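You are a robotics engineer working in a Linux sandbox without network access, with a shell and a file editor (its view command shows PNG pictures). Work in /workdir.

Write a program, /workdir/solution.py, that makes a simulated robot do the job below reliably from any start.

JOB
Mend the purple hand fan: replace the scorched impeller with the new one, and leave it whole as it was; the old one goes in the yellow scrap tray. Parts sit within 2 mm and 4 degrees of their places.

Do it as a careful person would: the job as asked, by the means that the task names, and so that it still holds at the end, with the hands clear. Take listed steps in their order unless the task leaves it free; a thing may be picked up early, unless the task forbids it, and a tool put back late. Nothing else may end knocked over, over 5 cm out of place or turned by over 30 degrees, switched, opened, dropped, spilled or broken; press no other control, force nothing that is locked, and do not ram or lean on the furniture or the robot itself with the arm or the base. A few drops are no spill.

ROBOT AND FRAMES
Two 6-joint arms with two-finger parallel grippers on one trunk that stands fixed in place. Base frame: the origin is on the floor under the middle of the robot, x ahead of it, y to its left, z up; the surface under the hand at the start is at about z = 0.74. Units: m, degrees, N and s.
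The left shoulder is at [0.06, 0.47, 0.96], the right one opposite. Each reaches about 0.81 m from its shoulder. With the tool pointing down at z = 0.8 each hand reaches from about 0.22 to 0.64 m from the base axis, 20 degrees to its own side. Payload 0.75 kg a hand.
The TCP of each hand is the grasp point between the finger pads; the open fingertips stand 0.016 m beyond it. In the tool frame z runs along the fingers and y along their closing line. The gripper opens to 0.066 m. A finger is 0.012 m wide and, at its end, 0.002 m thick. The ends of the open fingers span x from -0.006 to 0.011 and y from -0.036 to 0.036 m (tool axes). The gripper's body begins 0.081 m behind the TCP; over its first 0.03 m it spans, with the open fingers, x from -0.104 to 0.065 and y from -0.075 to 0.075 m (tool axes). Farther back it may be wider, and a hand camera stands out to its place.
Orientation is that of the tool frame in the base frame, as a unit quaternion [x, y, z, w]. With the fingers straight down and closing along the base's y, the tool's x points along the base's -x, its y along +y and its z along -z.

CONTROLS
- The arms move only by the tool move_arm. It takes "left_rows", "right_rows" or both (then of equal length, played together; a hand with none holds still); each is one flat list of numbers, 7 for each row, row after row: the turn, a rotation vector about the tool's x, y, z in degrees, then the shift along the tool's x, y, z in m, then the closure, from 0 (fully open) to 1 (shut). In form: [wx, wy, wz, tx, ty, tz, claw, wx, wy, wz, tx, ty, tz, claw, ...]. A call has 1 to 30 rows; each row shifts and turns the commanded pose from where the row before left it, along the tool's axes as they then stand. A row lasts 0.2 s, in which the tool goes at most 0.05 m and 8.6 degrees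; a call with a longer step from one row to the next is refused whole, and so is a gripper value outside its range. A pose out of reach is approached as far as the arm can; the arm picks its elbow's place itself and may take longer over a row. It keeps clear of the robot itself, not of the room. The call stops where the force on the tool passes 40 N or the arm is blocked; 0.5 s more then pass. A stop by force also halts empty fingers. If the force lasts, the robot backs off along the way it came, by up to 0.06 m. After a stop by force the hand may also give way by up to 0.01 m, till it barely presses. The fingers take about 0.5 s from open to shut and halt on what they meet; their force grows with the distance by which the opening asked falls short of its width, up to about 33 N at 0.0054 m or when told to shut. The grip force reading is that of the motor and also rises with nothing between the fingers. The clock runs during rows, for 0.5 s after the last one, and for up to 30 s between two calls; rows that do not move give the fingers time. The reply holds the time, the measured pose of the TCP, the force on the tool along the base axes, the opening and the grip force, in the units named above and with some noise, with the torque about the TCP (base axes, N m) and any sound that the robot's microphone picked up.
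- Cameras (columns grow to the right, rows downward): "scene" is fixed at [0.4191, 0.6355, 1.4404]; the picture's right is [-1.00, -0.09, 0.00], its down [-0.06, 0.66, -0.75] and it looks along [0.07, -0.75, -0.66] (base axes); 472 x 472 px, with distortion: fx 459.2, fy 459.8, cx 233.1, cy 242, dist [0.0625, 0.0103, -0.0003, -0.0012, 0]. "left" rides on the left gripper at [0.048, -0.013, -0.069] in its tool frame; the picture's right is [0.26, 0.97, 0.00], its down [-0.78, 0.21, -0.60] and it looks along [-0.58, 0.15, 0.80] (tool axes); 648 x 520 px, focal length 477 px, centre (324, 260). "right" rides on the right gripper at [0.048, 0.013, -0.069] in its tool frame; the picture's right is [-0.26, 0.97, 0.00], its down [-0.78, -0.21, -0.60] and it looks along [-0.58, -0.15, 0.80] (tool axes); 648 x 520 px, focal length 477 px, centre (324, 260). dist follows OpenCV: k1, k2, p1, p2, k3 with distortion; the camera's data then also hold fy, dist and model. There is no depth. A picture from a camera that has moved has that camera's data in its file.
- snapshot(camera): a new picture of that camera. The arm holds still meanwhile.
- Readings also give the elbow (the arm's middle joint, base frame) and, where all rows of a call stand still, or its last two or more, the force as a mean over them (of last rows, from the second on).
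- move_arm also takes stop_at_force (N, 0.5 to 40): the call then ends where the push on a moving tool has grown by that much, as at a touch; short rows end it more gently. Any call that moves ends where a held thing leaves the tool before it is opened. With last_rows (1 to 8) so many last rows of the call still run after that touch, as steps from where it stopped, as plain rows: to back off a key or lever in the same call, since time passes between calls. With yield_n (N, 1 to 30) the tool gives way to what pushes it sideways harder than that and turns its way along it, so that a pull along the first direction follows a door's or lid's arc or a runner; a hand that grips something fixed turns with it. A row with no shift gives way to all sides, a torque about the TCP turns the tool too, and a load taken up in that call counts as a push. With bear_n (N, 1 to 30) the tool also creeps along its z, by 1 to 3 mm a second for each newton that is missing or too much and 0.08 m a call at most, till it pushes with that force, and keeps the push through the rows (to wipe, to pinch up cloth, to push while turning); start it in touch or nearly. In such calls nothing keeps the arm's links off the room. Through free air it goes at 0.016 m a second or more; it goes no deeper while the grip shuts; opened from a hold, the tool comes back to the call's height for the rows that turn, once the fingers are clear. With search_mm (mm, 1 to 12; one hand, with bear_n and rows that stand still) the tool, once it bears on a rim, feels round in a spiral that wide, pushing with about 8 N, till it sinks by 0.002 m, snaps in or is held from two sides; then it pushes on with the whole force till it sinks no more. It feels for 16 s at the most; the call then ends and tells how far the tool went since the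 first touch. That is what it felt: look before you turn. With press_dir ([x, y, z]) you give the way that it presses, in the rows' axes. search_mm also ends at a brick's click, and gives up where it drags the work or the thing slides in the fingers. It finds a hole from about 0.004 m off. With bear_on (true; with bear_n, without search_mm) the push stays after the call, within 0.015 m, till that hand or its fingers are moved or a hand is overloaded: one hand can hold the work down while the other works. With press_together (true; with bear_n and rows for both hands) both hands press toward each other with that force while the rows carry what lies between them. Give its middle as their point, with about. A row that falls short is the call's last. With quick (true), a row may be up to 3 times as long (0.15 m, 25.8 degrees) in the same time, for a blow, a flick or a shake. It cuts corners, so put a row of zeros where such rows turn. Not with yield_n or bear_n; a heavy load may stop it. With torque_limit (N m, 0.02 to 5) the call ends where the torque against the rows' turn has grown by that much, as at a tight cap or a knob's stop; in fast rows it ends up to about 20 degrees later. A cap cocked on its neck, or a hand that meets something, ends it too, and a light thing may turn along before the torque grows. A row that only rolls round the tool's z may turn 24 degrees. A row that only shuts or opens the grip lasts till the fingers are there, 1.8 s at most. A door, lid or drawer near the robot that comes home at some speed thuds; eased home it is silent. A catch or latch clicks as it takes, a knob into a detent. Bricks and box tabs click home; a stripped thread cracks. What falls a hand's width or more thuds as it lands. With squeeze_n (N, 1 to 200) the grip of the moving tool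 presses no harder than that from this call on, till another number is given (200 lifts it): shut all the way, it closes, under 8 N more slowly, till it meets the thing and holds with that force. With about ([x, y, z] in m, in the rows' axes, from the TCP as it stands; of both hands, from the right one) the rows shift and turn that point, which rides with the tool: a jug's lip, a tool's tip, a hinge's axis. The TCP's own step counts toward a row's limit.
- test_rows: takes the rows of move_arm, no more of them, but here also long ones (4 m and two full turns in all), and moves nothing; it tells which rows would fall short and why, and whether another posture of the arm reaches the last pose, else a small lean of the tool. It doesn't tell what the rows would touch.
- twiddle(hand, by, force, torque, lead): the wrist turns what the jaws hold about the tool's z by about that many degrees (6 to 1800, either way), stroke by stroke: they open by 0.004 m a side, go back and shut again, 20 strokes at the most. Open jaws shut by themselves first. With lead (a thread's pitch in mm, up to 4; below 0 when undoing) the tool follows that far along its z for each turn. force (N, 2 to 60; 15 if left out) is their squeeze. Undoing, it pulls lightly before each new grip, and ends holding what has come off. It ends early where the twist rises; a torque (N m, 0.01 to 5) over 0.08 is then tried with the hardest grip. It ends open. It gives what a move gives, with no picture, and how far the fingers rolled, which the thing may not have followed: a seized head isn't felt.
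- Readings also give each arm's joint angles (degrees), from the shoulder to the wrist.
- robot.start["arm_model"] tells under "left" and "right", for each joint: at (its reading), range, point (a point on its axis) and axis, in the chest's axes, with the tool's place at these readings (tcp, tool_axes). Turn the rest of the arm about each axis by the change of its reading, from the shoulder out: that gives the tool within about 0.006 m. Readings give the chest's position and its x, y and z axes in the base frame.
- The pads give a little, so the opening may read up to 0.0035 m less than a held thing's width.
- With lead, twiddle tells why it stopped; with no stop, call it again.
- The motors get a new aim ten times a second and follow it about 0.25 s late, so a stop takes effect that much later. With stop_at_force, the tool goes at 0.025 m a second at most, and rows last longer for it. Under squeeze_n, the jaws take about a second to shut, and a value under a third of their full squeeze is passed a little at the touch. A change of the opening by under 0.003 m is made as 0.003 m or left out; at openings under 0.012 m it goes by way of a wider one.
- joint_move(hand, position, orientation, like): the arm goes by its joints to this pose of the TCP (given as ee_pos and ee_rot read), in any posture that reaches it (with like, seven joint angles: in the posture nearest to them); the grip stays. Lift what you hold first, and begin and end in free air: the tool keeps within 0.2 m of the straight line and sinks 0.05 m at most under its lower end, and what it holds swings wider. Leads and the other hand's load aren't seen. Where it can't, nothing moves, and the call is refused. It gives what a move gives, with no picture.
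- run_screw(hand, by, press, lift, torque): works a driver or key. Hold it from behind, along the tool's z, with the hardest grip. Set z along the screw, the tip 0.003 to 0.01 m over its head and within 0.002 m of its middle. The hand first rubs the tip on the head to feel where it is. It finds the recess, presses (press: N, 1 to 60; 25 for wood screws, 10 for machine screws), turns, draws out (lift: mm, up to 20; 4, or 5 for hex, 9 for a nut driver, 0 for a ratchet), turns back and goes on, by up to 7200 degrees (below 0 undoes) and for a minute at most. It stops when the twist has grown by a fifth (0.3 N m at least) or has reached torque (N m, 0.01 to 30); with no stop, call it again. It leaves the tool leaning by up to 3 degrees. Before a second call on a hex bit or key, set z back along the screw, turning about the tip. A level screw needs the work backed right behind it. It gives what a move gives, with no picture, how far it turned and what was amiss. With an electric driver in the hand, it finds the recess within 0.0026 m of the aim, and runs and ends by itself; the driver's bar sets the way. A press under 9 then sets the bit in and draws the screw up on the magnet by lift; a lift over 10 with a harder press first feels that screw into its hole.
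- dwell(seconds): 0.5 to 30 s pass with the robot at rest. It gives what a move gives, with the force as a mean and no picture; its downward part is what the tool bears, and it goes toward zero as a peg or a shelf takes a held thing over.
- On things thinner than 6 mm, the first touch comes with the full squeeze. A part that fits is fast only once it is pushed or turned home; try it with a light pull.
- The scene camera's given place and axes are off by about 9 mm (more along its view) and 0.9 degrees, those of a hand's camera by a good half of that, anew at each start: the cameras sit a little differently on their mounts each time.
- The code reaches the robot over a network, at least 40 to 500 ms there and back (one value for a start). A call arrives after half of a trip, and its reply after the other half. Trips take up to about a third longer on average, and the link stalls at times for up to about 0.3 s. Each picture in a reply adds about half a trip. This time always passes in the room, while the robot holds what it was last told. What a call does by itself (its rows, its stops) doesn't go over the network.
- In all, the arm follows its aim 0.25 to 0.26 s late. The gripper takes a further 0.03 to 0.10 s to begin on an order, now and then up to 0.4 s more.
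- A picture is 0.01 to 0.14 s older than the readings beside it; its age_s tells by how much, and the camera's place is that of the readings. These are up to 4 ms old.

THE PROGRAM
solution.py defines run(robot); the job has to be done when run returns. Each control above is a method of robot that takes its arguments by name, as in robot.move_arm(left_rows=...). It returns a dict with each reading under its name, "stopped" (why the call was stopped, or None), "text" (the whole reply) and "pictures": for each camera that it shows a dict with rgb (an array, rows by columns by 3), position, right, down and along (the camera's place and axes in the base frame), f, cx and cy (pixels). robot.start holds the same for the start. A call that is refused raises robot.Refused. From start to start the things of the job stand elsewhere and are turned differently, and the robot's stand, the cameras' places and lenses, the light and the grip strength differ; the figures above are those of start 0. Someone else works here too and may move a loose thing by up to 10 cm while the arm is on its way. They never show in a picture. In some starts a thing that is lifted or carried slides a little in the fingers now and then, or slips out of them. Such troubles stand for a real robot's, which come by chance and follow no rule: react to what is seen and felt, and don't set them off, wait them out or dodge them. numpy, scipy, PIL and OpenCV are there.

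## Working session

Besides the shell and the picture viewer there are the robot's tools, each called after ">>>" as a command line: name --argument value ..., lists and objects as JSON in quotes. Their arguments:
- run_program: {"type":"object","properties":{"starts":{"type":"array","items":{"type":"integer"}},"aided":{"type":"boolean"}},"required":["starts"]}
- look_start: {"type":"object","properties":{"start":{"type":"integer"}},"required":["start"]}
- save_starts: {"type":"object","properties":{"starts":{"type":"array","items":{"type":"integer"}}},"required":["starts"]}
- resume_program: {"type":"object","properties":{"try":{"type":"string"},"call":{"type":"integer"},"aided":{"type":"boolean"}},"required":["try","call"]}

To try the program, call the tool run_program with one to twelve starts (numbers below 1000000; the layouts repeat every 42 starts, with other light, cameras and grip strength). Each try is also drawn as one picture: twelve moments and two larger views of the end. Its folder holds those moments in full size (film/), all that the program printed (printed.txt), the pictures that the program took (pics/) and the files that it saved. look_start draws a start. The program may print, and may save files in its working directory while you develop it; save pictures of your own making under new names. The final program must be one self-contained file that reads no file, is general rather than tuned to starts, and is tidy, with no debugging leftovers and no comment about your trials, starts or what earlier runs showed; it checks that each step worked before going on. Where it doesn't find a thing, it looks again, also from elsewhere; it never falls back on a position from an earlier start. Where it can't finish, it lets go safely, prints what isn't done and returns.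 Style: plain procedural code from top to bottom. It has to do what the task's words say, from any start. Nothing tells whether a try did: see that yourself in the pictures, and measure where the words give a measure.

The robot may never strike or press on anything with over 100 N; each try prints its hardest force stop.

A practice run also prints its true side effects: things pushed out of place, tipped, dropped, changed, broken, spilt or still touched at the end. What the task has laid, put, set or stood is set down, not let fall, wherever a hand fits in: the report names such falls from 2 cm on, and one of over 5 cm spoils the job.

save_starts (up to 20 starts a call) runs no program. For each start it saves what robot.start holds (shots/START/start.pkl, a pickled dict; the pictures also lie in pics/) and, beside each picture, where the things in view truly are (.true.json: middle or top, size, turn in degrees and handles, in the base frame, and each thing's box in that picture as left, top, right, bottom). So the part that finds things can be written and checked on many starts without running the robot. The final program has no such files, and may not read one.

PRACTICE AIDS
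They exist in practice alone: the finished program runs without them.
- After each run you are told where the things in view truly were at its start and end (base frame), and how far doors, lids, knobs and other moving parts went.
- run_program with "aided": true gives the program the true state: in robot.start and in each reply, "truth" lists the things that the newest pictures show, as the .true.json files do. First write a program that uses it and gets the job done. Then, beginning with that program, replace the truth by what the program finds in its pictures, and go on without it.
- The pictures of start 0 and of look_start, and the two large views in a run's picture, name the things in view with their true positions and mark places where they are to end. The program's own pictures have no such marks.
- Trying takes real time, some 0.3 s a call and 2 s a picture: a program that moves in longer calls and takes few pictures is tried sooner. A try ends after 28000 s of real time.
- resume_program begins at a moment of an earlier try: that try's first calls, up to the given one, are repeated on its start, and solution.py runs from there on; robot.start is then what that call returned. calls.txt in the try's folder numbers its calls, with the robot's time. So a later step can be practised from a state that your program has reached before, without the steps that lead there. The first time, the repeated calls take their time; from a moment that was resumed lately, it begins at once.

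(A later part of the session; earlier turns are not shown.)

```bash
cd /workdir && cat src/a_geom.py src/b_arm.py src/c_vision.py
```

```text
"""Mends the hand fan: cup, duct and scorched impeller come off; new impeller, duct and cup go on.

The right hand holds the fan down while the left pulls the tight parts off, and it fetches what the left cannot reach.
The readings of the soft arms are some millimetres and degrees off, so each grip and each insertion is aligned by
fitting the outlines of the parts to a picture from the hand's camera.

Poses are 4 x 4 matrices in the base frame, in m and rad; plain numbers for the sizes of things are in mm.
A tool's pose "as read" is what its arm reports; its "true" pose is that corrected by the arm's bias.
"""
import cv2
import numpy as np
from scipy.spatial import cKDTree
from scipy.spatial.transform import Rotation

MM = 0.001
DEG = np.pi / 180
UP = np.array([0.0, 0.0, 1.0])
TABLE = 0.74


class Trouble(Exception):
    """A step that could not be done."""


# ---------------------------------------------------------------- poses

def turn(vector):
    return cv2.Rodrigues(np.asarray(vector, float))[0]


def turn_vector(matrix):
    return Rotation.from_matrix(matrix).as_rotvec()


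def frame(place=(0, 0, 0), axes=None):
    pose = np.eye(4)
    pose[:3, 3] = place
    if axes is not None:
        pose[:3, :3] = axes
    return pose


def upright(place, yaw=0.0):
    return frame(place, turn(UP * yaw))


def inverse(pose):
    return frame(-pose[:3, :3].T @ pose[:3, 3], pose[:3, :3].T)


def carry(pose, points):
    return np.asarray(points, float) @ pose[:3, :3].T + pose[:3, 3]


def nudged(pose, change):
    """The pose shifted by change[:3] and turned about its own origin by change[3:], both in the outer axes."""
    moved = np.array(pose)
    moved[..., :3, :3] = turn(change[3:]) @ moved[..., :3, :3]
    moved[..., :3, 3] += change[:3]
    return moved


def raised(pose, height):
    return frame(UP * height) @ pose


def difference(goal, pose):
    """The change by which the pose has to be nudged to reach the goal."""
    return np.r_[goal[:3, 3] - pose[:3, 3], turn_vector(goal[:3, :3] @ pose[:3, :3].T)]


def yaw_of(pose):
    return np.arctan2(pose[1, 0] - pose[0, 1], pose[0, 0] + pose[1, 1])


def wrapped(angle, period=2 * np.pi):
    return (angle + period / 2) % period - period / 2


def length(vector):
    return float(np.linalg.norm(vector))


def tool_pose(place, heading=0.0, lean=0.0, roll=0.0):
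    """Fingers down, their closing line level, their tips leaning out towards the heading."""
    return frame(place, turn(UP * heading) @ turn([0, -lean, 0]) @ np.diag([-1.0, 1.0, -1.0]) @ turn(UP * roll))


# ---------------------------------------------------------------- arms

JOINTS = [0, 1, 3, 4, 5, 6]                                             # the readings that belong to moving joints
OPEN = 0.066
LAG_RISING = np.array([0.25, 0.28, 0.42, 0.1, -0.1, 0.1]) * DEG         # how far friction keeps a joint from its aim
LAG_FALLING = np.array([-0.2, -1.15, -0.28, 0.0, -0.15, -0.1]) * DEG
LEAD_GAIN = np.array([2.5, 5.0, 2.0, 0.5, 0.0, 0.5])                    # how fast that lag swings over on a reversal
STIFFNESS = np.array([43.0, 265.0, 227.0, 20.0, 37.0, 10.0])            # N m / rad


def make_arm(robot, hand):
    """All that is kept about an arm: its joints' axes, its camera, its latest readings and what it holds."""
    start = robot.start
    model = start['arm_model'][hand]
    chest = frame(start['chest position'], np.array(start['chest axes']).T)
    axes = np.array(model['axis'])[JOINTS] @ chest[:3, :3].T
    tool = Rotation.from_matrix(np.array(model['tool_axes']).T).as_matrix()
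    side = 1 if hand == 'left' else -1
    lens = Rotation.from_matrix(np.array([[0.2562 * side, 0.9666, 0], [-0.7755, 0.2058 * side, -0.5967],
                                          [-0.5768, 0.1529 * side, 0.8024]]).T).as_matrix()
    arm = {'robot': robot, 'hand': hand, 'side': side, 'zero': np.array(model['at'])[JOINTS] * DEG,
           'range': np.array(model['range'])[JOINTS] * DEG, 'points': carry(chest, np.array(model['point'])[JOINTS]),
           'axes': axes / np.linalg.norm(axes, axis=1, keepdims=True), 'tool': chest @ frame(model['tcp'], tool),
           'claw': 0.0, 'bias': np.zeros(6), 'held': None, 'heard': '', 'pushing': 0.0,
           'camera': frame([0.0477, -0.0127 * side, -0.0694], lens)}
    take_readings(arm, start)
    arm['aim'] = arm['read']
    return arm


def forward(arm, joints):
    """The tool's pose at these joint angles, and how it changes with each of them."""
    chain, axes, points = np.eye(4), [], []
    for axis, point, angle in zip(arm['axes'], arm['points'], joints - arm['zero']):
        axes.append(chain[:3, :3] @ axis)
        points.append(carry(chain, point))
        spin = turn(axis * angle)
        chain = chain @ frame(point - spin @ point, spin)
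    pose = chain @ arm['tool']
    return pose, np.r_[np.cross(axes, pose[:3, 3] - points).T, np.transpose(axes)]


def joints_for(arm, goal, joints):
    """The joint angles near the given ones that reach the goal, or None."""
    for _ in range(25):
        pose, slopes = forward(arm, joints)
        miss = difference(goal, pose)
        if np.abs(miss).max() < 1e-6:
            return joints
        step = np.linalg.solve(slopes.T @ slopes + 1e-6 * np.eye(6), slopes.T @ miss)
        joints = joints + step * min(1.0, 0.4 / np.abs(step).max())
    return None


def ease_of(arm, poses):
    """How far (rad) shoulder, elbow and wrist stay from their ends or from being straight; below 0 if out of reach."""
    shoulder, elbow, wrist = arm['points'][[1, 2, 4]]
    upper, fore = length(elbow - shoulder), length(wrist - elbow)
    out = poses[:, :3] @ inverse(arm['tool']) @ np.r_[wrist, 1] - shoulder
    flat = np.hypot(out[:, 0], out[:, 1])
    bend = np.arccos(np.clip(((out ** 2).sum(1) - upper ** 2 - fore ** 2) / (2 * upper * fore), -1, 1))
    rise = np.arctan2(out[:, 2], flat) + np.arctan2(fore * np.sin(bend), upper + fore * np.cos(bend))
    lowest = np.arcsin((elbow - shoulder)[2] / upper) + arm['zero'][1] - arm['range'][1, 1]
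    outward, upward = (poses[:, :2, 2] * out[:, :2]).sum(1) / flat, poses[:, 2, 2]
    sine, cosine = np.sin(rise - bend), np.cos(rise - bend)
    hang = np.arccos(np.clip(outward * cosine + upward * sine, -1, 1)) * np.sign(outward * sine - upward * cosine)
    return np.min([rise - lowest, bend - 10 * DEG, hang - 10 * DEG, arm['range'][4, 1] - hang], axis=0)


def take_readings(arm, reply):
    hand = arm['hand']
    arm['read'] = frame(reply[hand + '_ee_pos'], Rotation.from_quat(reply[hand + '_ee_rot']).as_matrix())
    coarse = np.array(reply[hand + '_joint angles'])[JOINTS] * DEG
    fine = joints_for(arm, arm['read'], coarse)
    arm['joints'] = coarse if fine is None else fine
    arm['opening'], arm['force'], arm['reply'] = reply[hand + '_width'], np.array(reply[hand + '_force']), reply
    arm['heard'] += ' '.join(row for row in reply.get('text', '').splitlines() if row.startswith('heard'))


def between(start, goal, stride=0.04, swing=6.5 * DEG):
    """Even steps from one pose to another, none longer than the stride or turning by more than the swing."""
    change = difference(goal, start)
    count = int(max(1, np.ceil(length(change[:3]) / stride), np.ceil(length(change[3:]) / swing)))
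    return [nudged(start, change * (k + 1) / count) for k in range(count)]


def send(arm, aims, **options):
    """Commands a run of poses. Tells whether all of them were played."""
    rows, last = [], arm['aim']
    for aim in aims:
        for pose in between(last, aim, 0.049, 8.4 * DEG):
            step = inverse(last) @ pose
            rows.append([*(turn_vector(step[:3, :3]) / DEG), *step[:3, 3], arm['claw']])
            last = pose
    for first in range(0, len(rows), 30):
        flat = [float(value) for row in rows[first:first + 30] for value in row]
        reply = arm['robot'].move_arm(**{arm['hand'] + '_rows': flat}, **options)
        take_readings(arm, reply)
        if reply['stopped'] or 'out of reach' in reply['text']:
            arm['aim'], arm['pushing'] = arm['read'], 0.0
            return False
    arm['aim'] = last
    return True


def follow(arm, poses):
    """Takes the tool through poses (as read), leading each joint by what its friction holds it back."""
    joints = arm['joints']
    aimed = joints_for(arm, arm['aim'], joints)
    lead = np.zeros(6) if aimed is None else aimed - joints
    low, high = np.minimum(LAG_FALLING, lead), np.maximum(LAG_RISING, lead)
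    aims = []
    for pose in poses:
        wanted = joints_for(arm, pose, joints)
        if wanted is None:
            raise Trouble('a pose lies beyond the reach of the %s arm' % arm['hand'])
        step, joints = wanted - joints, wanted
        fade = np.minimum(np.abs(step) / (6 * DEG), 1)
        low, high = low + fade * (LAG_FALLING - low), high + fade * (LAG_RISING - high)
        lead = np.clip(lead + LEAD_GAIN * step, low, high)
        aims.append(forward(arm, joints + lead)[0])
    return send(arm, aims + aims[-1:])


def set_opening(arm, opening, **options):
    arm['claw'] = float(np.clip(1 - opening / OPEN, 0, 1))
    return send(arm, [arm['aim']] * 2, **options)


def push(arm, force):
    """Offsets the joints' aims so that the tool bears straight down with this force more than at the touch."""
    change = (arm['pushing'] - force) * forward(arm, arm['joints'])[1][2] / STIFFNESS
    joints = joints_for(arm, arm['aim'], arm['joints'])
    if joints is None:
        raise Trouble('the %s arm is stretched too far to push' % arm['hand'])
    aim, arm['pushing'] = forward(arm, joints + change)[0], force
    return send(arm, between(arm['aim'], aim, 0.003) + [aim] * 2)

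# ---------------------------------------------------------------- fitting outlines to pictures

LIGHT, PURPLE, TEAL, BLUE, YELLOW = range(5)
MIXES = np.array([[0.33, 0.34, 0.33], [0.7, -1.4, 0.7], [-1.0, 0.5, 0.5], [-1.2, 0.0, 1.2], [0.6, 0.4, -1.0]], 'f4')


def make_view(picture, opening=OPEN):
    """A picture split into the colour layers in which outlines are sought."""
    rgb = picture['rgb'].astype('f4')
    layers = cv2.GaussianBlur(rgb, (0, 0), 0.8) @ MIXES.T / max(np.percentile(rgb.mean(2), 75), 40.0)
    return {'rgb': rgb, 'layers': np.ascontiguousarray(layers.transpose(2, 0, 1), 'f4'), 'f': picture['f'],
            'centre': np.array([picture['cx'], picture['cy']]) - 0.5, 'opening': opening,
            'free': np.ones(rgb.shape[:2], 'u1')}


def project(view, points):
    """Pixels of points given in the camera's axes."""
    return points[..., :2] / np.maximum(points[..., 2:], 0.005) * view['f'] + view['centre']


def sample(image, pixels):
    pixels = pixels.astype('f4')
    return cv2.remap(image, pixels[..., 0], pixels[..., 1], cv2.INTER_LINEAR, borderMode=cv2.BORDER_REPLICATE)


def in_sight(view, pixels):
    """Which pixels lie inside the picture and are not covered by the fingers."""
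    height, width = view['free'].shape
    column, row = np.round(pixels[..., 0]).astype(int), np.round(pixels[..., 1]).astype(int)
    inside = (column > 3) & (column < width - 4) & (row > 3) & (row < height - 4)
    return inside & (view['free'][row.clip(0, height - 1), column.clip(0, width - 1)] > 0)


def edges(points, tangents, layer, keep=None):
    """Edge samples (mm in, m out): place, direction and the layer that is higher on the edge's left."""
    points = np.asarray(points, float)
    tangents = np.broadcast_to(tangents, points.shape)
    table = np.c_[points * MM, tangents / np.linalg.norm(tangents, axis=1, keepdims=True), np.full(len(points), layer)]
    return table if keep is None else table[keep]


def line(start, end, layer, count):
    start, end = np.array(start, float), np.array(end, float)
    return edges(start + np.outer((np.arange(count) + 0.5) / count, end - start), end - start, layer)


def ring(radius, z, layer, count, sense=1, eye=None, side=0, margin=0.2):
    """A level circle, higher inside (sense 1) or outside; side 1 keeps the part facing the eye, -1 the rest."""
    angle = (np.arange(count) + 0.5) * 2 * np.pi / count
    out = np.c_[np.cos(angle), np.sin(angle), 0 * angle]
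    points = out * radius + UP * z
    keep = None
    if side:
        sight = (eye - points)[:, :2]
        keep = side * (sight * out[:, :2]).sum(1) > margin * np.linalg.norm(sight, axis=1)
    return edges(points, sense * np.cross(UP, out), layer, keep)


def flanks(radius, low, high, layer, count, eye):
    """The two outline edges of an upright cylinder."""
    spread = np.arccos(min(radius / max(length(eye[:2]), 1e-6), 1.0))
    if spread < 0.3:
        return np.zeros((0, 7))
    found = []
    for sense in (1, -1):
        angle = np.arctan2(eye[1], eye[0]) + sense * spread
        ends = [[radius * np.cos(angle), radius * np.sin(angle), z] for z in (low, high)][::sense]
        found.append(line(*ends, layer, count))
    return np.vstack(found)


def hidden_by(points, eye, solids):
    """Which points lie behind one of the solids: (pose, radius or half sizes, low, high), sizes in mm."""
    hidden = np.zeros(len(points), bool)
    for pose, size, low, high in solids:
        to_solid = inverse(pose)
        start = carry(to_solid, points) / MM
        way = carry(to_solid, eye) / MM - start
        way[np.abs(way) < 1e-9] = 1e-9
        spans = [np.sort((np.array([low, high]) - start[:, 2:]) / way[:, 2:])]
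        if np.isscalar(size):
            a, b = (way[:, :2] ** 2).sum(1), (way[:, :2] * start[:, :2]).sum(1)
            root = np.sqrt(np.maximum(b * b - a * ((start[:, :2] ** 2).sum(1) - size ** 2), 0))
            spans.append(np.c_[(-b - root) / a, (-b + root) / a])
        else:
            spans += [np.sort((np.array([-size[k], size[k]]) - start[:, k:k + 1]) / way[:, k:k + 1]) for k in (0, 1)]
        spans = np.array(spans)
        hidden |= np.maximum(spans[..., 0].max(0), 0) < np.minimum(spans[..., 1].min(0), 1)
    return hidden


def outline(view, shape, pose, solids=()):
    """The edge samples of a shape (at a pose in the camera's axes) that can be seen, their pixels and normals."""
    table = shape(inverse(pose)[:3, 3] / MM)
    points = carry(pose, table[:, :3])
    pixels = project(view, points)
    along = project(view, carry(pose, table[:, :3] + 1e-4 * table[:, 3:6])) - pixels
    normals = np.c_[along[:, 1], -along[:, 0]] / (np.linalg.norm(along, axis=1, keepdims=True) + 1e-12)
    keep = in_sight(view, pixels) & ~hidden_by(points, np.zeros(3), solids) & (points[:, 2] > 0.02)
    return table[keep], pixels[keep], normals[keep]


def nearest_steps(view, layer, pixels, normals, reach):
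    """For each sample the clearest nearby step of its layer along the normal: its offset and its clearness."""
    offsets = np.arange(-reach - 1, reach + 1.1, 0.5)
    spots = pixels[:, None] + normals[:, None] * offsets[None, :, None]
    across = np.c_[-normals[:, 1], normals[:, 0]][:, None]
    profile = np.zeros(spots.shape[:2], 'f4')
    for k in np.unique(layer):
        strips = [sample(view['layers'][k], (spots + aside * across)[layer == k]) for aside in (-1.2, 0, 1.2)]
        profile[layer == k] = np.mean(strips, axis=0)
    slope, offsets = profile[:, 2:] - profile[:, :-2], offsets[1:-1]
    peak = (slope[:, 1:-1] >= slope[:, :-2]) & (slope[:, 1:-1] > slope[:, 2:])
    worth = peak * np.sqrt(np.maximum(slope[:, 1:-1], 0)) * (1 - 0.5 * (offsets[1:-1] / (reach + 1)) ** 2)
    best, rows = worth.argmax(1) + 1, np.arange(len(slope))
    before, top, after = slope[rows, best - 1], slope[rows, best], slope[rows, best + 1]
    fine = np.clip(0.25 * (before - after) / np.minimum(before - 2 * top + after, -1e-6), -0.5, 0.5)
    return offsets[best] + fine, np.clip((top - 0.012) / 0.03, 0, 1) * (worth.max(1) > 0)


def fit(scene, spread, start=None, reaches=(8, 6, 4, 3, 2, 2)):
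    """Fits parameters so that outlines lie on the edges in the pictures.

    scene(x) lists (view, shape, pose in the camera's axes, solids that hide it); spread is the doubt about each
    parameter beforehand. Gives the parameters, each outline's share and count of matched samples, and the doubt left.
    """
    spread = np.asarray(spread, float)
    x = np.zeros(len(spread)) if start is None else np.array(start, float)
    for reach in reaches:
        seen = []
        for view, shape, pose, solids in scene(x):
            table, pixels, normals = outline(view, shape, pose, solids)
            offset, clear = np.zeros(0), np.zeros(0)
            if len(table):
                offset, clear = nearest_steps(view, table[:, 6].astype(int), pixels, normals, reach)
            seen.append((table[:, :3], pixels + normals * offset[:, None], normals, clear))

        def misses(y):
            return np.concatenate([((project(item[0], carry(item[2], points)) - target) * normals).sum(1)
                                   for item, (points, target, normals, _) in zip(scene(y), seen)])

        clear = np.concatenate([item[3] for item in seen])
        miss = misses(x)
        slopes = np.array([(misses(x + 1e-3 * step) - miss) / 1e-3 for step in np.diag(spread)]).T
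        step, width = np.zeros(len(x)), 0.25 * reach
        for _ in range(6):
            weight = clear / (1 + ((miss + slopes @ step) / (2 * width)) ** 2) ** 2 / (1.0 + width ** 2)
            normal = slopes.T @ (slopes * weight[:, None]) + np.eye(len(x))
            step = -np.linalg.solve(normal, slopes.T @ (weight * miss) + x / spread)
        x = x + step * spread
    matched = np.split((np.abs(misses(x)) < 1.0) & (clear > 0.2), np.cumsum([len(item[3]) for item in seen])[:-1])
    return {'x': x, 'share': [m.mean() if len(m) else 0.0 for m in matched], 'count': [int(m.sum()) for m in matched],
            'total': [len(m) for m in matched], 'doubt': np.sqrt(np.diag(np.linalg.inv(normal))) * spread}


def best_shift(view, shapes, reach, blur=2.5):
    """Slides outlines (shape, pose, solids) over the picture: the best score and its shift in pixels."""
    key = ('slopes', blur)
    if key not in view:
        soft = [cv2.GaussianBlur(layer, (0, 0), blur) * blur for layer in view['layers']]
        view[key] = [np.dstack([cv2.Sobel(s, cv2.CV_32F, 1, 0), cv2.Sobel(s, cv2.CV_32F, 0, 1)]) / 8 for s in soft]
    whole = dict(view, free=np.ones_like(view['free']))
    parts = [outline(whole, *item) for item in shapes]
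    table, pixels, normals = (np.concatenate([part[k] for part in parts]) for k in range(3))
    if len(table) < 10:
        return -1.0, np.zeros(2)
    thin = slice(None, None, len(table) // 220 + 1)
    layer, pixels, normals = table[thin, 6].astype(int), pixels[thin], normals[thin]
    steps = np.arange(-reach, reach + 0.1, blur)
    shifts = np.stack(np.meshgrid(steps, steps), -1).reshape(-1, 2)
    score = np.zeros(len(shifts))
    for k in np.unique(layer):
        spots = shifts[:, None] + pixels[layer == k]
        slope = sample(view[key][k], spots)
        along = (slope * normals[layer == k]).sum(2) / (np.linalg.norm(slope, axis=2) + 0.03)
        score += (along * np.abs(along) * in_sight(view, spots)).sum(1)
    return score.max() / len(layer), shifts[score.argmax()]
```

```bash
cd /workdir && cat src/d_shapes.py src/e_look.py
```

```text
# ---------------------------------------------------------------- shapes
# A shape gives the edge samples that show from an eye in the thing's own axes (mm, from the middle of its foot).
# Some edges depend on the thing's place: on the 'fan', on the 'table' or in the 'hand'.

def finger_corners(side, opening):
    """A finger's outline in the tool's axes: outer root, outer and inner near tip, far tip, far root."""
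    corners = np.array([[14.15, 14.88, -14.09], [7.96, 2.24, 15.91], [7.96, -0.06, 15.91], [-1.8, -0.06, 15.95],
                        [-12.53, 2.9, -14.09]])
    corners[:, 1] = side * (corners[:, 1] + opening / MM / 2)
    return corners


def finger_shape(opening):
    found = []
    for side in (-1, 1):
        a, b, c, d, e = finger_corners(side, opening)
        for one, other, first, last, count in ((a, b, 0.1, 0.96, 16), (c, d, 0.2, 0.8, 6), (d, e, 0.04, 1.3, 20)):
            ends = [one + share * (other - one) for share in (first, last)]
            found.append(line(*ends[::-side], LIGHT, count))
    return lambda eye: np.vstack(found)


def cup_shape(eye, place):
    side = -1 if place == 'hand' else 0
    found = [ring(27.07, 27.44, LIGHT, 36, -1, eye, side, -0.2), ring(7.13, 27, LIGHT, 16, 1, eye, -1),
             ring(30.51, 26.56, BLUE, 40, 1, eye, -1), ring(30.9, 16.28, PURPLE, 48, -1, eye, 1, 0.5),
             flanks(31, 1, 16, PURPLE, 5, eye)]
    for k in range(12):
        spin = turn(UP * k * 30 * DEG)
        for sense in (1, -1):
            if sense * (eye @ spin[:, 1]) < 2 and (place != 'hand' or eye @ spin[:, 0] < 20):
                points = np.array([[r, 0.71 * sense, 27] for r in (10, 12, 18, 25)]) @ spin.T
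                found.append(edges(points, -sense * spin[:, 0], LIGHT))
    if place != 'fan':
        found.append(ring(30.87, 0.2, PURPLE, 48, 1, eye, 1, 0.5))
    return np.vstack(found)


def duct_shape(eye, place):
    flange = np.vstack([ring(25.67, 0, TEAL, 50, 1, eye, 1, 0.35), ring(25.88, 2.76, TEAL, 50, 1, eye, -1, -0.2)])
    return np.vstack([ring(22.27, 24.97, TEAL, 48, 1, eye, -1, 0.1), ring(17.17, 25.18, TEAL, 40, -1, eye, 1, 0.1),
                      ring(17.66, 25.77, TEAL, 40, -1, eye, -1, 0.3), flanks(23.08, 12, 23, TEAL, 5, eye),
                      flange[~hidden_by(flange[:, :3], eye * MM, [(np.eye(4), 24.3, 3, 26)])]])


def blade_rims():
    """The rims of both faces of the seven blades, each from the hub's foot round the outer edge to its crown."""
    rise = np.r_[np.zeros(4), np.linspace(0, 1, 9), np.ones(4)]
    out = np.r_[np.linspace(0, 1, 5)[:-1], np.ones(9), np.linspace(1, 0, 5)[1:]]
    radius = (13 - 5.5 * rise) * (1 - out) + (18.79 - 2.51 * rise) * out
    angle = (24.3 - 54.7 * (1 - rise) - 4.5 * (1 - out)) * DEG
    angles = [angle + k * 2 * np.pi / 7 + face * 0.47 / radius for k in range(7) for face in (-1, 1)]
    return np.array([np.c_[radius * np.cos(a), radius * np.sin(a), 12.83 * rise] for a in angles])


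BLADES = blade_rims()
HUB = np.vstack([ring(r, z, 0, 24)[:, :3] / MM for r, z in ((13, 0), (12.7, 4), (10.5, 9), (7.5, 12.5), (3, 14))])


def impeller_shape(eye, layer, sense):
    """The blade edges that lie on the silhouette, found by drawing it."""
    ahead = UP * 7 - eye
    across = np.cross(ahead, [0.01, 0.02, 1.0])
    axes = np.array([across, np.cross(ahead, across), ahead])
    axes /= np.linalg.norm(axes, axis=1, keepdims=True)

    def drawn(points):
        return project({'f': 8 * length(ahead), 'centre': 200}, (points - eye) @ axes.T)

    canvas = np.zeros((400, 400), 'u1')
    cv2.fillConvexPoly(canvas, cv2.convexHull((drawn(HUB) * 16).astype('i4')), 1, 8, 4)
    rims = (drawn(BLADES) * 16).astype('i4')
    for polygon in [*rims, *np.concatenate([rims[::2], rims[1::2, ::-1]], 1)]:
        cv2.fillPoly(canvas, [polygon], 1, 8, 4)
    points = ((BLADES[:, 2:] + BLADES[:, 1:-1]) / 2).reshape(-1, 3)
    tangents = np.diff(BLADES[:, 1:], axis=1).reshape(-1, 3)
    along = drawn(points + 0.01 * tangents) - drawn(points)
    normals = np.c_[along[:, 1], -along[:, 0]] / (np.linalg.norm(along, axis=1, keepdims=True) + 1e-12)
    filled = {k: canvas[tuple(np.round(drawn(points) + k * normals).astype(int).clip(0, 399).T[::-1])] > 0
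              for k in (-5, -2, 2, 5)}
    left = filled[2] & filled[5] & ~filled[-2] & ~filled[-5]
    right = filled[-2] & filled[-5] & ~filled[2] & ~filled[5]
    return edges(points, tangents * np.where(left, sense, -sense)[:, None], layer, left | right)


def new_impeller_shape(eye, place):
    return impeller_shape(eye, TEAL, 1)


def old_impeller_shape(eye, place):
    return impeller_shape(eye, YELLOW, 1) if place == 'fan' else impeller_shape(eye, LIGHT, -1)


def block_outline(corners, eye, height, layer, sense, spacing):
    """A flat block's outline (corners anticlockwise): the foot of the sides facing the eye, the top of the rest."""
    found = []
    for a, b in zip(np.array(corners, float), np.roll(corners, -1, 0)):
        z = 0 if (eye[:2] - a) @ [b[1] - a[1], a[0] - b[0]] > 0 else height(a, b)
        found.append(line(*[[*a, z], [*b, z]][::sense], layer, int(length(b - a) / spacing) + 2))
    return np.vstack(found)


def fixture_shape(eye):
    half = [(11.9, -174), (11.9, -152), (40, -152), (40, 40), (11.9, 40), (11.9, 62.07)]
    corners = half + [(-x, y) for x, y in half[::-1]]
    plate = block_outline(corners, eye, lambda a, b: 3.2 if abs(a[0]) + abs(b[0]) < 30 else 5.27, LIGHT, -1, 6)
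    return np.vstack([plate, ring(31.56, 14.13, PURPLE, 40, 1, eye, 1, 0.6)])


def body_shape(eye, top):
    """The fan's body with the named part as its uppermost. The origin lies on the table under the head's axis."""
    found = [flanks(31, 18, 38, PURPLE, 6, eye)]
    if top != 'cup':
        found += [ring(30.42, 41.27, PURPLE, 56, 1, eye, -1, 0), ring(28.55, 41.86, PURPLE, 56, -1, eye, 1, 0.1)]
    if top not in ('cup', 'duct'):
        found += [ring(25.22, 38.48, LIGHT, 48, 1, eye, -1, -0.2), ring(19.32, 43.05, LIGHT, 36, -1, eye, 1)]
    for side in (1, -1):
        if not 12 < side * eye[0] <= 40:
            x, z = (18.02 * side, 23.41) if side * eye[0] > 40 else (18.1 * side, 47)
            found.append(line(*[[x, -138, z], [x, -48, z]][::side], PURPLE, 16))
    if eye[1] > -130:
        found.append(line([-13, -144, 47], [13, -144, 47], PURPLE, 5))
    return np.vstack(found)


def tray_shape(eye, place):
    return block_outline([(-55, -40), (55, -40), (55, 40), (-55, 40)], eye, lambda a, b: 25, YELLOW, 1, 3)

# ---------------------------------------------------------------- looking

POSE_STEP = np.array([MM] * 3 + [DEG] * 3)


def mask_fingers(view, camera):
    """Marks the pixels that the fingers cover."""
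    for side in (-1, 1):
        a, b, c, d, e = finger_corners(side, view['opening'])
        corners = np.array([a + 0.6 * (a - b), b, c, d, e + 1.2 * (e - d), [-20, side * 75, -55], [25, side * 60, -40]])
        pixels = project(view, carry(inverse(camera), corners * MM)).clip(-3000, 3000)
        cv2.fillConvexPoly(view['free'], cv2.convexHull(pixels.astype('i4')), 0)
    view['free'] = cv2.erode(view['free'], np.ones((9, 9), 'u1'))


def snapshot(arm):
    return arm['robot'].snapshot(camera=arm['hand'])['pictures'][arm['hand']]


def view_of(arm, picture, read):
    view = make_view(picture, arm['opening'])
    view.update(arm=arm, read=read)
    mask_fingers(view, arm['camera'])
    return view


def look(arm):
    return view_of(arm, snapshot(arm), arm['read'])


def camera_of(view):
    return nudged(view['read'], view['arm']['bias']) @ view['arm']['camera']


def on_level(view, pixels, height):
    """Where the rays of pixels meet a level plane so far above the table."""
    camera = camera_of(view)
    slants = (np.reshape(pixels, (-1, 2)) - view['centre']) / view['f']
    rays = np.c_[slants, np.ones(len(slants))] @ camera[:3, :3].T
    return camera[:3, 3] + rays * (TABLE + height - camera[2, 3]) / np.minimum(rays[:, 2:], -0.05)


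def pixels_of(view, points):
    return project(view, carry(inverse(camera_of(view)), points))


def calibrate_camera(arm, pictures):
    """Finds where the camera sits on the hand from the outline of the open fingers."""
    view = make_view(dict(pictures[0], rgb=np.max([picture['rgb'] for picture in pictures], axis=0)))
    shape, mount = finger_shape(OPEN), arm['camera']
    trials = []
    for depth in np.arange(-14, 14.1, 2) * MM:
        camera = mount @ frame([0, 0, depth])
        score, shift = best_shift(view, [(shape, inverse(camera), ())], 80)
        trials.append((score, camera @ frame([*(-shift * (0.095 - depth) / view['f']), 0])))
    fits = []
    for _, camera in sorted(trials, key=lambda trial: -trial[0])[:3]:
        fits.append(fit(lambda x: [(view, shape, inverse(nudged(mount, x)), ())], POSE_STEP * [12, 12, 12, 1, 1, 1],
                        difference(camera, mount), (12, 8, 6, 4, 3, 2, 2)))
    best = max(fits, key=lambda result: result['count'][0])
    if best['count'][0] < 55:
        return False
    arm['camera'] = nudged(mount, best['x'])
    return True


def swung(view, shift):
    """The turn of the camera that moves the picture by so many pixels."""
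    return turn(np.array([shift[1], -shift[0], 0]) / view['f'])


GRID = np.dstack([*np.meshgrid(np.arange(0.15, 0.75, 0.005), np.arange(-0.5, 0.5, 0.005), indexing='ij'),
                  np.full((120, 200), TABLE)])


def table_colour(views):
    """The commonest colour in the middle of the work area."""
    colours = []
    for view in views:
        pixels = pixels_of(view, GRID[25:75, 50:150])
        colours.append(sample(view['rgb'], pixels)[in_sight(view, pixels)])
    return np.median(np.vstack(colours), axis=0)


def coloured(view, colour):
    """The pixels of a named colour, judged against the colour of the table."""
    red, green, blue = np.moveaxis((cv2.GaussianBlur(view['rgb'], (0, 0), 1.5) + 2) / view['arm']['table'], 2, 0)
    masks = {'purple': (blue > 1.7 * green) & (red > 1.3 * green) & (blue > 0.3),
             'teal': (green > 1.7 * red) & (blue > 2.1 * red) & (blue > 0.3),
             'yellow': (blue < 0.55 * green) & (red < 1.45 * green) & (green > 0.45),
             'brown': (red > 1.13 * green) & (blue < green) & (blue > 0.45 * green) & (green < 0.62) & (green > 0.12),
             'grey': (red < 0.93 * green) & (red > 0.7 * green) & (blue > 1.08 * green) & (green > 0.5),
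             'table': (np.abs(red / green - 1) < 0.1) & (np.abs(blue / green - 1) < 0.13) & (np.abs(green - 0.95) < 0.4)}
    return (masks[colour] & (view['free'] > 0)).astype('u1')


def patches(view, colour, height):
    """Patches of a colour that lie on the table: their points on a level plane and their area as seen (mm2)."""
    mask = cv2.morphologyEx(coloured(view, colour), cv2.MORPH_CLOSE, np.ones((7, 7), 'u1'))
    table, eye = coloured(view, 'table') > 0, camera_of(view)[:3, 3]
    count, labels, stats, _ = cv2.connectedComponentsWithStats(mask)
    found = []
    for k in range(1, count):
        if stats[k, cv2.CC_STAT_AREA] < 150:
            continue
        points = on_level(view, np.argwhere(labels == k)[::3, ::-1], height)
        scale = view['f'] * MM / length(points.mean(0) - eye)
        gap = cv2.distanceTransform((labels != k).astype('u1'), cv2.DIST_L2, 3) / scale
        around = (gap > 4) & (gap < 40) & (view['free'] > 0)
        if around.any() and table[around].mean() > 0.2:
            found.append((points, stats[k, cv2.CC_STAT_AREA] / scale ** 2))
    return found


def bare_table(views):
    """For each cell of the grid, how far (mm) the table is seen to be bare all round it."""
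    bare = np.zeros(GRID.shape[:2], 'u1')
    for view in views:
        pixels = pixels_of(view, GRID)
        mask = cv2.morphologyEx(coloured(view, 'table'), cv2.MORPH_CLOSE, np.ones((15, 15), 'u1'))
        bare |= (sample(mask, pixels) > 0) & in_sight(view, pixels)
    return cv2.distanceTransform(np.pad(bare, 1), cv2.DIST_L2, 5)[1:-1, 1:-1] * 5
```

```bash
cd /workdir && cat src/f_find.py src/g_move.py
```

```text
# ---------------------------------------------------------------- finding the things
# folds: how often a thing looks the same in one turn; spins: whether any of these turns is its proper one;
# area: the size of its patch of colour; seat: the height of its foot on the fan; entry: the height above the seat
# from which it has to be aligned; grip: the height of the fingertips above its foot; width: the opening when it is
# held; asides: how far (degrees) the hand may stand turned from its usual heading when it seats the part.

IMPELLER = {'radius': 19, 'height': 14, 'folds': 7, 'spins': True, 'area': (350, 1600), 'seat': 44, 'entry': 10,
            'grip': 3, 'width': 34.5, 'opening': 50, 'squeeze': 28, 'asides': (0, 25.7, -25.7)}
THINGS = {
    'cup': {'shape': cup_shape, 'colour': 'grey',
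            'radius': 31, 'height': 27.5, 'folds': 12, 'spins': False, 'area': (500, 6500), 'seat': 42, 'entry': 6,
            'grip': 8, 'width': 60, 'opening': 66, 'squeeze': 28, 'asides': (0, 10, -10)},
    'duct': {'shape': duct_shape, 'colour': 'teal',
             'radius': 27, 'height': 26, 'folds': 3, 'spins': False, 'area': (800, 3500), 'seat': 39, 'entry': 8,
             'grip': 10, 'width': 47, 'opening': 62, 'squeeze': 20, 'asides': (0, 15, -15, 30, -30)},
    'old impeller': dict(IMPELLER, shape=old_impeller_shape, colour='brown'),
    'new impeller': dict(IMPELLER, shape=new_impeller_shape, colour='teal'),
    'tray': {'shape': tray_shape, 'colour': 'yellow',
             'radius': (55, 40), 'height': 25, 'folds': 2, 'area': (3000, 16000)},
}


def shape_of(name, place):
    return lambda eye: THINGS[name]['shape'](eye, place)


def solids_of(name, pose):
    """What a thing at this pose hides."""
    if name == 'duct':
        return [(pose, 23.6, 0, 25.5), (pose, 25.8, 0, 3)]
    return [(pose, THINGS[name]['radius'], 0, THINGS[name]['height'])]


def held_solids(arm):
    """What the part in the hand hides, in the camera's axes."""
    return solids_of(arm['held']['name'], inverse(arm['camera']) @ arm['held']['pose']) if arm['held'] else []


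def seat_of(job, name):
    """The pose in which a part belongs on the fan."""
    return job['fixture'] @ job['body'] @ frame(UP * THINGS[name]['seat'] * MM)


def fan_outlines(view, fixture, body, top, offset):
    """Outlines of the uppermost part, the body and the fixture, from poses in the camera's axes."""
    solids, found = held_solids(view['arm']), []
    if top:
        part = body @ nudged(frame(UP * THINGS[top]['seat'] * MM), offset)
        found = [(shape_of(top, 'fan'), part, solids)]
        solids = solids + [(pose, 0.98 * size, low, high) for pose, size, low, high in solids_of(top, part)]
    handle = (body @ frame([0, -0.092, 0]), (18, 53), 23, 46)
    return [(fixture_shape, fixture, solids + [handle, (body, 30, 5, 41)]),
            (lambda eye: body_shape(eye, top), body, solids + [(body, 27.5, 5, 33)])] + found


def fit_fan(job, view, top, doubt, reach, play=0.3):
    """Fits the camera's pose (doubt in mm and degrees), the body's place in the fixture and the top part's offset."""
    camera = camera_of(view)

    def outlines(x):
        fixture = inverse(nudged(camera, x[:6])) @ job['fixture']
        return fan_outlines(view, fixture, fixture @ upright([x[6], x[7], 0], x[8]) @ job['body'], top, x[9:])

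    trials = []
    for roll in np.arange(-(doubt[1] // 3), doubt[1] // 3 + 1) * 4 * DEG:
        score, shift = best_shift(view, outlines(np.r_[np.zeros(3), camera[:3, 2] * roll, np.zeros(9)]), reach)
        trials.append((score, camera[:3, :3] @ turn_vector(turn(UP * roll) @ swung(view, shift))))
    start = np.r_[np.zeros(3), max(trials, key=lambda trial: trial[0])[1], np.zeros(9)]
    spread = np.r_[POSE_STEP * np.repeat(doubt, 3), MM, MM, 0.5 * DEG, POSE_STEP * play * [1, 1, 1, 2, 2, 4]]
    reaches = (10, 8, 6) * (1 + reach // 40) + (4, 3, 2, 2)
    result = fit(lambda x: [(view, *item) for item in outlines(x)], spread, start, reaches)
    x = result['x']
    tool = nudged(camera, x[:6]) @ inverse(view['arm']['camera'])
    body = upright([x[6], x[7], 0], x[8]) @ job['body']
    return dict(result, bias=difference(tool, view['read']), body=body, offset=x[9:])


def spot_fan(job, view):
    """Looks for the whole fan among the purple patches: how well it fits and the tool's pose in the fixture's axes."""
    to_camera, best = inverse(camera_of(view)), (0, None)
    for points, area in patches(view, 'purple', 0.035):
        if not 2500 < area < 16000:
            continue
        middle, trials = points.mean(0), []
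        along = np.linalg.svd(points - middle, full_matrices=False)[2][0]
        for yaw in np.r_[-15:16:5, 165:196:5] * DEG:
            way = turn(UP * yaw) @ along
            head = middle + way * (np.percentile((points - middle) @ way, 99) - 0.031)
            guess = upright([*head[:2], TABLE], np.arctan2(-way[0], way[1]))
            outlines = fan_outlines(view, to_camera @ guess, to_camera @ guess, 'cup', np.zeros(6))
            trials.append((best_shift(view, outlines, 40)[0], guess))
        guess = max(trials, key=lambda trial: trial[0])[1]
        result = fit_fan(dict(job, fixture=guess), view, 'cup', (15, 6), 40)
        if min(result['share']) > 0.4 and sum(result['count']) > best[0]:
            best = (sum(result['count']), inverse(guess) @ nudged(view['read'], result['bias']))
    return best


def lug_turn(view, pose):
    """How far the duct is turned from this pose, told by a lug on the near side of its flange; 0 if no lug shows."""
    pose = inverse(camera_of(view)) @ pose
    table, pixels, normals = outline(view, lambda eye: ring(25.67, 0, TEAL, 240, 1, eye, 1, 0.1), pose)
    if len(table) < 60 or length(pose[:3, 3]) > 0.3:
        return 0.0
    offset, clear = nearest_steps(view, table[:, 6].astype(int), pixels, normals, 6)
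    standout = ((project(view, carry(pose, table[:, :3] * 27 / 25.67 + UP * 0.57 * MM)) - pixels) * normals).sum(1)
    angle, trials = np.arctan2(table[:, 1], table[:, 0]), []
    smooth = np.c_[np.ones(len(angle)), np.cos(angle), np.sin(angle), np.cos(2 * angle), np.sin(2 * angle)]
    for yaw in np.arange(-60, 60) * DEG:
        lug = np.clip(6.2 - np.abs(wrapped(angle - yaw - 30 * DEG, 120 * DEG)) / (1.5 * DEG), 0, 1)
        terms = np.c_[lug * standout, smooth]
        shares = np.linalg.lstsq(terms * clear[:, None], offset * clear, rcond=None)[0]
        trials.append((length((terms @ shares - offset) * clear), shares[0], yaw))
    miss, size, yaw = min(trials)
    return yaw if 0.75 < size < 1.7 and miss < 0.68 * np.median([trial[0] for trial in trials]) else 0.0


def fit_shape(view, shape, to_camera, pose, doubt, reaches, solids=()):
    """Fits one shape, starting from a pose with this doubt (mm and degrees). Gives the fit with the pose found."""
    result = fit(lambda x: [(view, shape, to_camera @ nudged(pose, x), solids)], POSE_STEP * doubt, None,
                 reaches + (4, 3, 2, 2))
    return dict(result, pose=nudged(pose, result['x']))


def match_thing(view, name, guess, reach):
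    """Fits a thing that stands on the table near the guess (reach in m): its pose and how well it fits."""
    to_camera, shape, solids = inverse(camera_of(view)), shape_of(name, 'table'), held_solids(view['arm'])
    height, period = THINGS[name]['height'] * MM / 2, 2 * np.pi / THINGS[name]['folds']
    middle = carry(guess, UP * height)
    reach = min(reach * view['f'] / length(carry(to_camera, middle)), 110)
    trials = []
    for yaw in np.linspace(-period / 2, period / 2, max(4, int(period / (12 * DEG))), endpoint=False):
        pose = guess @ upright([0, 0, 0], yaw)
        score, shift = best_shift(view, [(shape, to_camera @ pose, solids)], reach, max(2.5, reach / 20))
        shifted = on_level(view, pixels_of(view, middle) + shift, middle[2] - TABLE)[0]
        trials.append((score, frame(shifted - middle) @ pose))
    best = (0, 0.0, guess, False)
    for _, pose in sorted(trials, key=lambda trial: -trial[0])[:3]:
        result = fit_shape(view, shape, to_camera, pose, [8, 8, 5, 1.5, 1.5, 10], (12, 8, 6), solids)
        if result['count'][0] > best[0]:
            best = (result['count'][0], result['share'][0], result['pose'], result['doubt'][5] < 2 * DEG)
    count, share, pose, yaw_seen = best
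    turned = yaw_of(pose) - yaw_of(guess)
    pose = pose @ upright([0, 0, 0], yaw_seen * wrapped(turned, period) - turned)
    if name == 'duct':
        pose = pose @ upright([0, 0, 0], lug_turn(view, pose))
    return pose, share if count >= 25 else 0.0


def spot_thing(job, views, name):
    """Looks for a loose thing among the patches of its colour. Gives its pose, or None."""
    thing, last = THINGS[name], job['places'].get(name)
    taken = [pose for other, pose in job['places'].items() if other != name and other != 'tray']
    best, found = 0.55, None
    for view in views:
        for points, area in patches(view, thing['colour'], thing['height'] * MM / 2):
            place = np.r_[points.mean(0)[:2], TABLE]
            if thing['area'][0] < area < thing['area'][1] and length(place - job['fixture'][:3, 3]) > 0.04:
                pose, share = match_thing(view, name, upright(place, 0 if last is None else yaw_of(last)), 0.035)
                if share > best and all(length((pose - other)[:2, 3]) > 0.025 for other in taken):
                    best, found = share, pose
    return found


def sight_fan(job, view, doubt=(3, 1.5), reach=25, play=0.3):
    """Corrects the arm's bias and the body's place by a view of the fan. Gives the fit."""
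    top = job['fitted'][-1] if job['fitted'] else None
    result = fit_fan(job, view, top, doubt, reach, play)
    shares = [share for share, total in zip(result['share'][1:], result['total'][1:]) if total >= 15]
    enough = sum(result['count']) > (6 if view['arm']['held'] else 35)
    result['good'] = enough and max(result['share'][:2]) > 0.6 and min(shares, default=1) > 0.35
    if result['good']:
        view['arm']['bias'], job['body'] = result['bias'], result['body']
    return result


def sight_held(view):
    """Measures how the held part sits between the fingers. Tells whether it is seen there."""
    held, to_camera = view['arm']['held'], inverse(view['arm']['camera'])
    shape, pinch = shape_of(held['name'], 'hand'), frame([0.003, 0, 0.01])
    guesses = [pinch @ frame([dx, 0, dz], turn([0, tip * DEG, 0])) @ inverse(pinch) @ held['pose']
               for dx in (0, -0.004, 0.004) for dz in (0, 0.003, 0.006) for tip in (0, -8, 8, -16, 16)]
    guesses[1:] = sorted(guesses[1:], key=lambda pose: -best_shift(view, [(shape, to_camera @ pose, ())], 8, 4.0)[0])
    best = None
    for pose in guesses[:4]:
        result = fit_shape(view, shape, to_camera, pose, [3, 2, 3, 2, 4, 4], (14, 10, 6))
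        if best is None or result['count'][0] > best['count'][0] + 3:
            best = result
    if best['share'][0] > 0.55:
        held['pose'] = best['pose']
    return best['share'][0] > 0.55


# ---------------------------------------------------------------- moving among the things

def grip_pose(place, heading, lean, roll=0.0):
    """The tool's pose with the middle of the fingertips at the place."""
    return tool_pose(place, heading, lean, roll) @ frame([-0.0031, 0, -0.016])


def true_pose(arm):
    return nudged(arm['read'], arm['bias'])


def as_read(arm, pose):
    return nudged(pose, -arm['bias'])


def azimuth_of(arm, place):
    return np.arctan2(place[1] - arm['points'][0][1], place[0] - arm['points'][0][0])


def span(arm, place):
    return length((place - arm['points'][0])[:2])


def nearer_arm(job, place):
    return min(job['left'], job['right'], key=lambda arm: span(arm, place))


def hand_points(opening):
    """Points on the outside of the fingers, the crossbar, the motor, the camera and the wrist, in the tool's axes."""
    slices = ((16, -2, 8, 2.5), (6, -6, 10, 7), (-4, -9, 12, 11),
              (-14, -13, 14, 15), (-34, -19, 19, 24), (-55, -25, 24, 33))
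    points = [[x, side * (opening / MM / 2 + y), z] for z, back, front, thick in slices
              for x in (back, front) for y in (0, thick) for side in (-1, 1)]
    points += [[x, y, z] for x in (-28, 0, 28) for y in range(-75, 76, 25) for z in (-81, -110)]
    points += [[x, y, z] for x in (-104, -80, -55) for y in (-25, 0, 25) for z in (-81, -110, -140)]
    points += [[x, y, z] for x, z in ((45, -62), (65, -75)) for y in (-25, 0, 25)]
    points += [[x, y, z] for x in (-35, 0, 35) for y in (-35, 0, 35) for z in (-140, -170, -200, -230)]
    return np.array(points) * MM


def obstacles(job, skip=None):
    """Upright prisms (pose, radius or half sizes, top): the robot's stand, the fixture, the fan and loose things."""
    fixture = job['fixture']
    found = [(frame([-0.32, 0, TABLE]), (500, 1000), 95), (fixture, 37, 14), (fixture, 31, 43), (fixture, 4, 55)]
    found += [(fixture @ frame([0, y * MM, 0]), size, top)
              for y, size, top in ((-89, (20, 56), 47), (-56, (40, 96), 6), (-56, (12, 118), 7), (-130, (28, 9), 36))]
    found += [(fixture, thing['radius'], thing['seat'] + thing['height']) for thing in map(THINGS.get, job['fitted'])]
    return found + [(pose, THINGS[name]['radius'], THINGS[name]['height'])
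                    for name, pose in job['places'].items() if name != skip]


def gaps(points, prism):
    """How far (mm) the points lie beside a prism and above its top."""
    pose, size, top = prism
    flat = carry(inverse(upright(pose[:3, 3], yaw_of(pose))), points)[..., :2] / MM
    if np.isscalar(size):
        beside = np.linalg.norm(flat, axis=-1) - size
    else:
        beside = np.linalg.norm(np.maximum(np.abs(flat) - size, 0), axis=-1)
    return beside, (points[..., 2] - TABLE) / MM - top


def distance_between(points, others):
    """The least distance (mm, up to 50) of each set of points from the others."""
    return cKDTree(others).query(points, distance_upper_bound=0.05)[0].min(-1).clip(0, 0.05) / MM


def strains(job, arm, poses, opening, prisms):
    """How awkward each pose of the tool is: 0 with room to spare, infinite where it collides or lies out of reach."""
    poses = np.reshape(poses, (-1, 4, 4))
    ease = np.min([ease_of(arm, as_read(arm, raised(poses, height))) for height in (0, 0.07)], axis=0) / DEG
    near, room = ease > 1.5, np.zeros(len(poses))
    points = hand_points(opening) @ poses[near, :3, :3].transpose(0, 2, 1) + poses[near, None, :3, 3]
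    room[near] = np.min([np.maximum(*gaps(points, prism)).min(1) for prism in prisms], axis=0)
    if arm is job['left'] and job['right']['pushing']:
        other_hand = carry(true_pose(job['right']), hand_points(0))
        room[near] = np.minimum(room[near], distance_between(points, other_hand) - 15)
    return np.where(room > 4, np.maximum(15 - room, 0) + 2 * np.maximum(8 - ease, 0), np.inf)


def ranked(job, arm, options, opening, prisms):
    """Sorts options (cost, pose of the tool, choice) by cost plus strain as (cost, choice); the last one is None."""
    costs = strains(job, arm, [pose for _, pose, _ in options], opening, prisms) + [cost for cost, _, _ in options]
    return [(costs[k], options[k][2]) for k in np.argsort(costs) if costs[k] < np.inf] + [(np.inf, None)]


def cheapest(options, extra, limit=60):
    """Of options (cost, choice) the best with extra(choice) added, trying no more than so many of them."""
    best = (np.inf, None)
    for cost, choice in sorted(options, key=lambda option: option[0])[:limit]:
        if cost < best[0] - 1:
            best = min(best, (cost + extra(choice), choice), key=lambda option: option[0])
    return best


def slipped(arm):
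    return arm['held'] is not None and arm['opening'] < (THINGS[arm['held']['name']]['width'] - 10) * MM


def check_move(arm, played):
    if slipped(arm):
        raise Trouble('the %s slipped out of the fingers' % arm['held']['name'])
    if not played:
        raise Trouble('the %s arm was stopped: %s' % (arm['hand'], arm['reply']['stopped'] or 'out of reach'))


def glide(arm, goal, stride=0.04):
    """Moves straight to a true pose, by so much a row."""
    check_move(arm, follow(arm, between(arm['read'], as_read(arm, goal), stride)))


def miss_of(arm, goal):
    return difference(goal, true_pose(arm))


def arrived(arm, goal, tolerance):
    miss = miss_of(arm, goal)
    return length(miss[:2]) < tolerance and abs(miss[2]) < 1.5 * tolerance and length(miss[3:]) < 1.5 * DEG


def settle(arm, goal, tolerance):
    """Repeats small moves till the readings agree with the goal."""
    for _ in range(5):
        if not arrived(arm, goal, tolerance):
            glide(arm, nudged(true_pose(arm), miss_of(arm, goal) * 0.8), 0.01)


def travel(job, arm, goal):
    """Takes the tool to a true pose, passing above whatever lies on the way."""
    start, points, prisms = true_pose(arm), hand_points(arm['opening']), obstacles(job)
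    if arm['held']:
        foot = ring(THINGS[arm['held']['name']]['radius'], 0, 0, 16)[:, :3]
        points = np.vstack([points, carry(arm['held']['pose'], np.vstack([foot, foot / 2]))])
    level = 0.0
    for pose in between(start, goal, 0.008):
        outside = carry(pose, points)
        lowest = (outside[:, 2].min() - TABLE) / MM
        for prism in prisms:
            beside, above = gaps(outside, prism)
            lowest = min(lowest, above[beside < 12].min(initial=np.inf))
        level = max(level, pose[2, 3] + (12 - lowest) * MM)
    if level > start[2, 3] + 2 * MM:
        glide(arm, raised(start, level - start[2, 3]), 0.012)
    glide(arm, raised(goal, max(level - goal[2, 3], 0)), 0.025 if arm['held'] else 0.04)
    if level > goal[2, 3] + MM:
        glide(arm, goal, 0.012)


def lower(arm, goal, heights):
    """Goes down by these heights above the goal (mm) till something bears the hand. Gives that height, or None."""
    free, last = None, -miss_of(arm, goal)[2] / MM
    for height in heights:
        glide(arm, raised(goal, height * MM), max((last - height) / 4, 1) * MM)
        last, force = -miss_of(arm, goal)[2] / MM, arm['force'][2]
        free = np.clip(force, 2, 4) if free is None else free
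        if force > free + 3.5 or (last > height + 3 and force > free + 1.5):
            return last
    return None


def go_home(job, arm):
    home = tool_pose([0.28, 0.36 * arm['side'], 1.0])
    if job['fixture'] is None:
        glide(arm, home)
    elif not arrived(arm, home, 0.02):
        travel(job, arm, home)


def release_fan(job):
    """Takes the right hand off the handle, if it is holding the fan down."""
    arm = job['right']
    if arm['pushing']:
        push(arm, 0.0)
        glide(arm, raised(true_pose(arm), 0.04), 0.008)
        go_home(job, arm)
        set_opening(arm, OPEN)


def make_way(job, arm):
    """Takes the other hand away from the table."""
    release_fan(job)
    go_home(job, job['right' if arm is job['left'] else 'left'])
```

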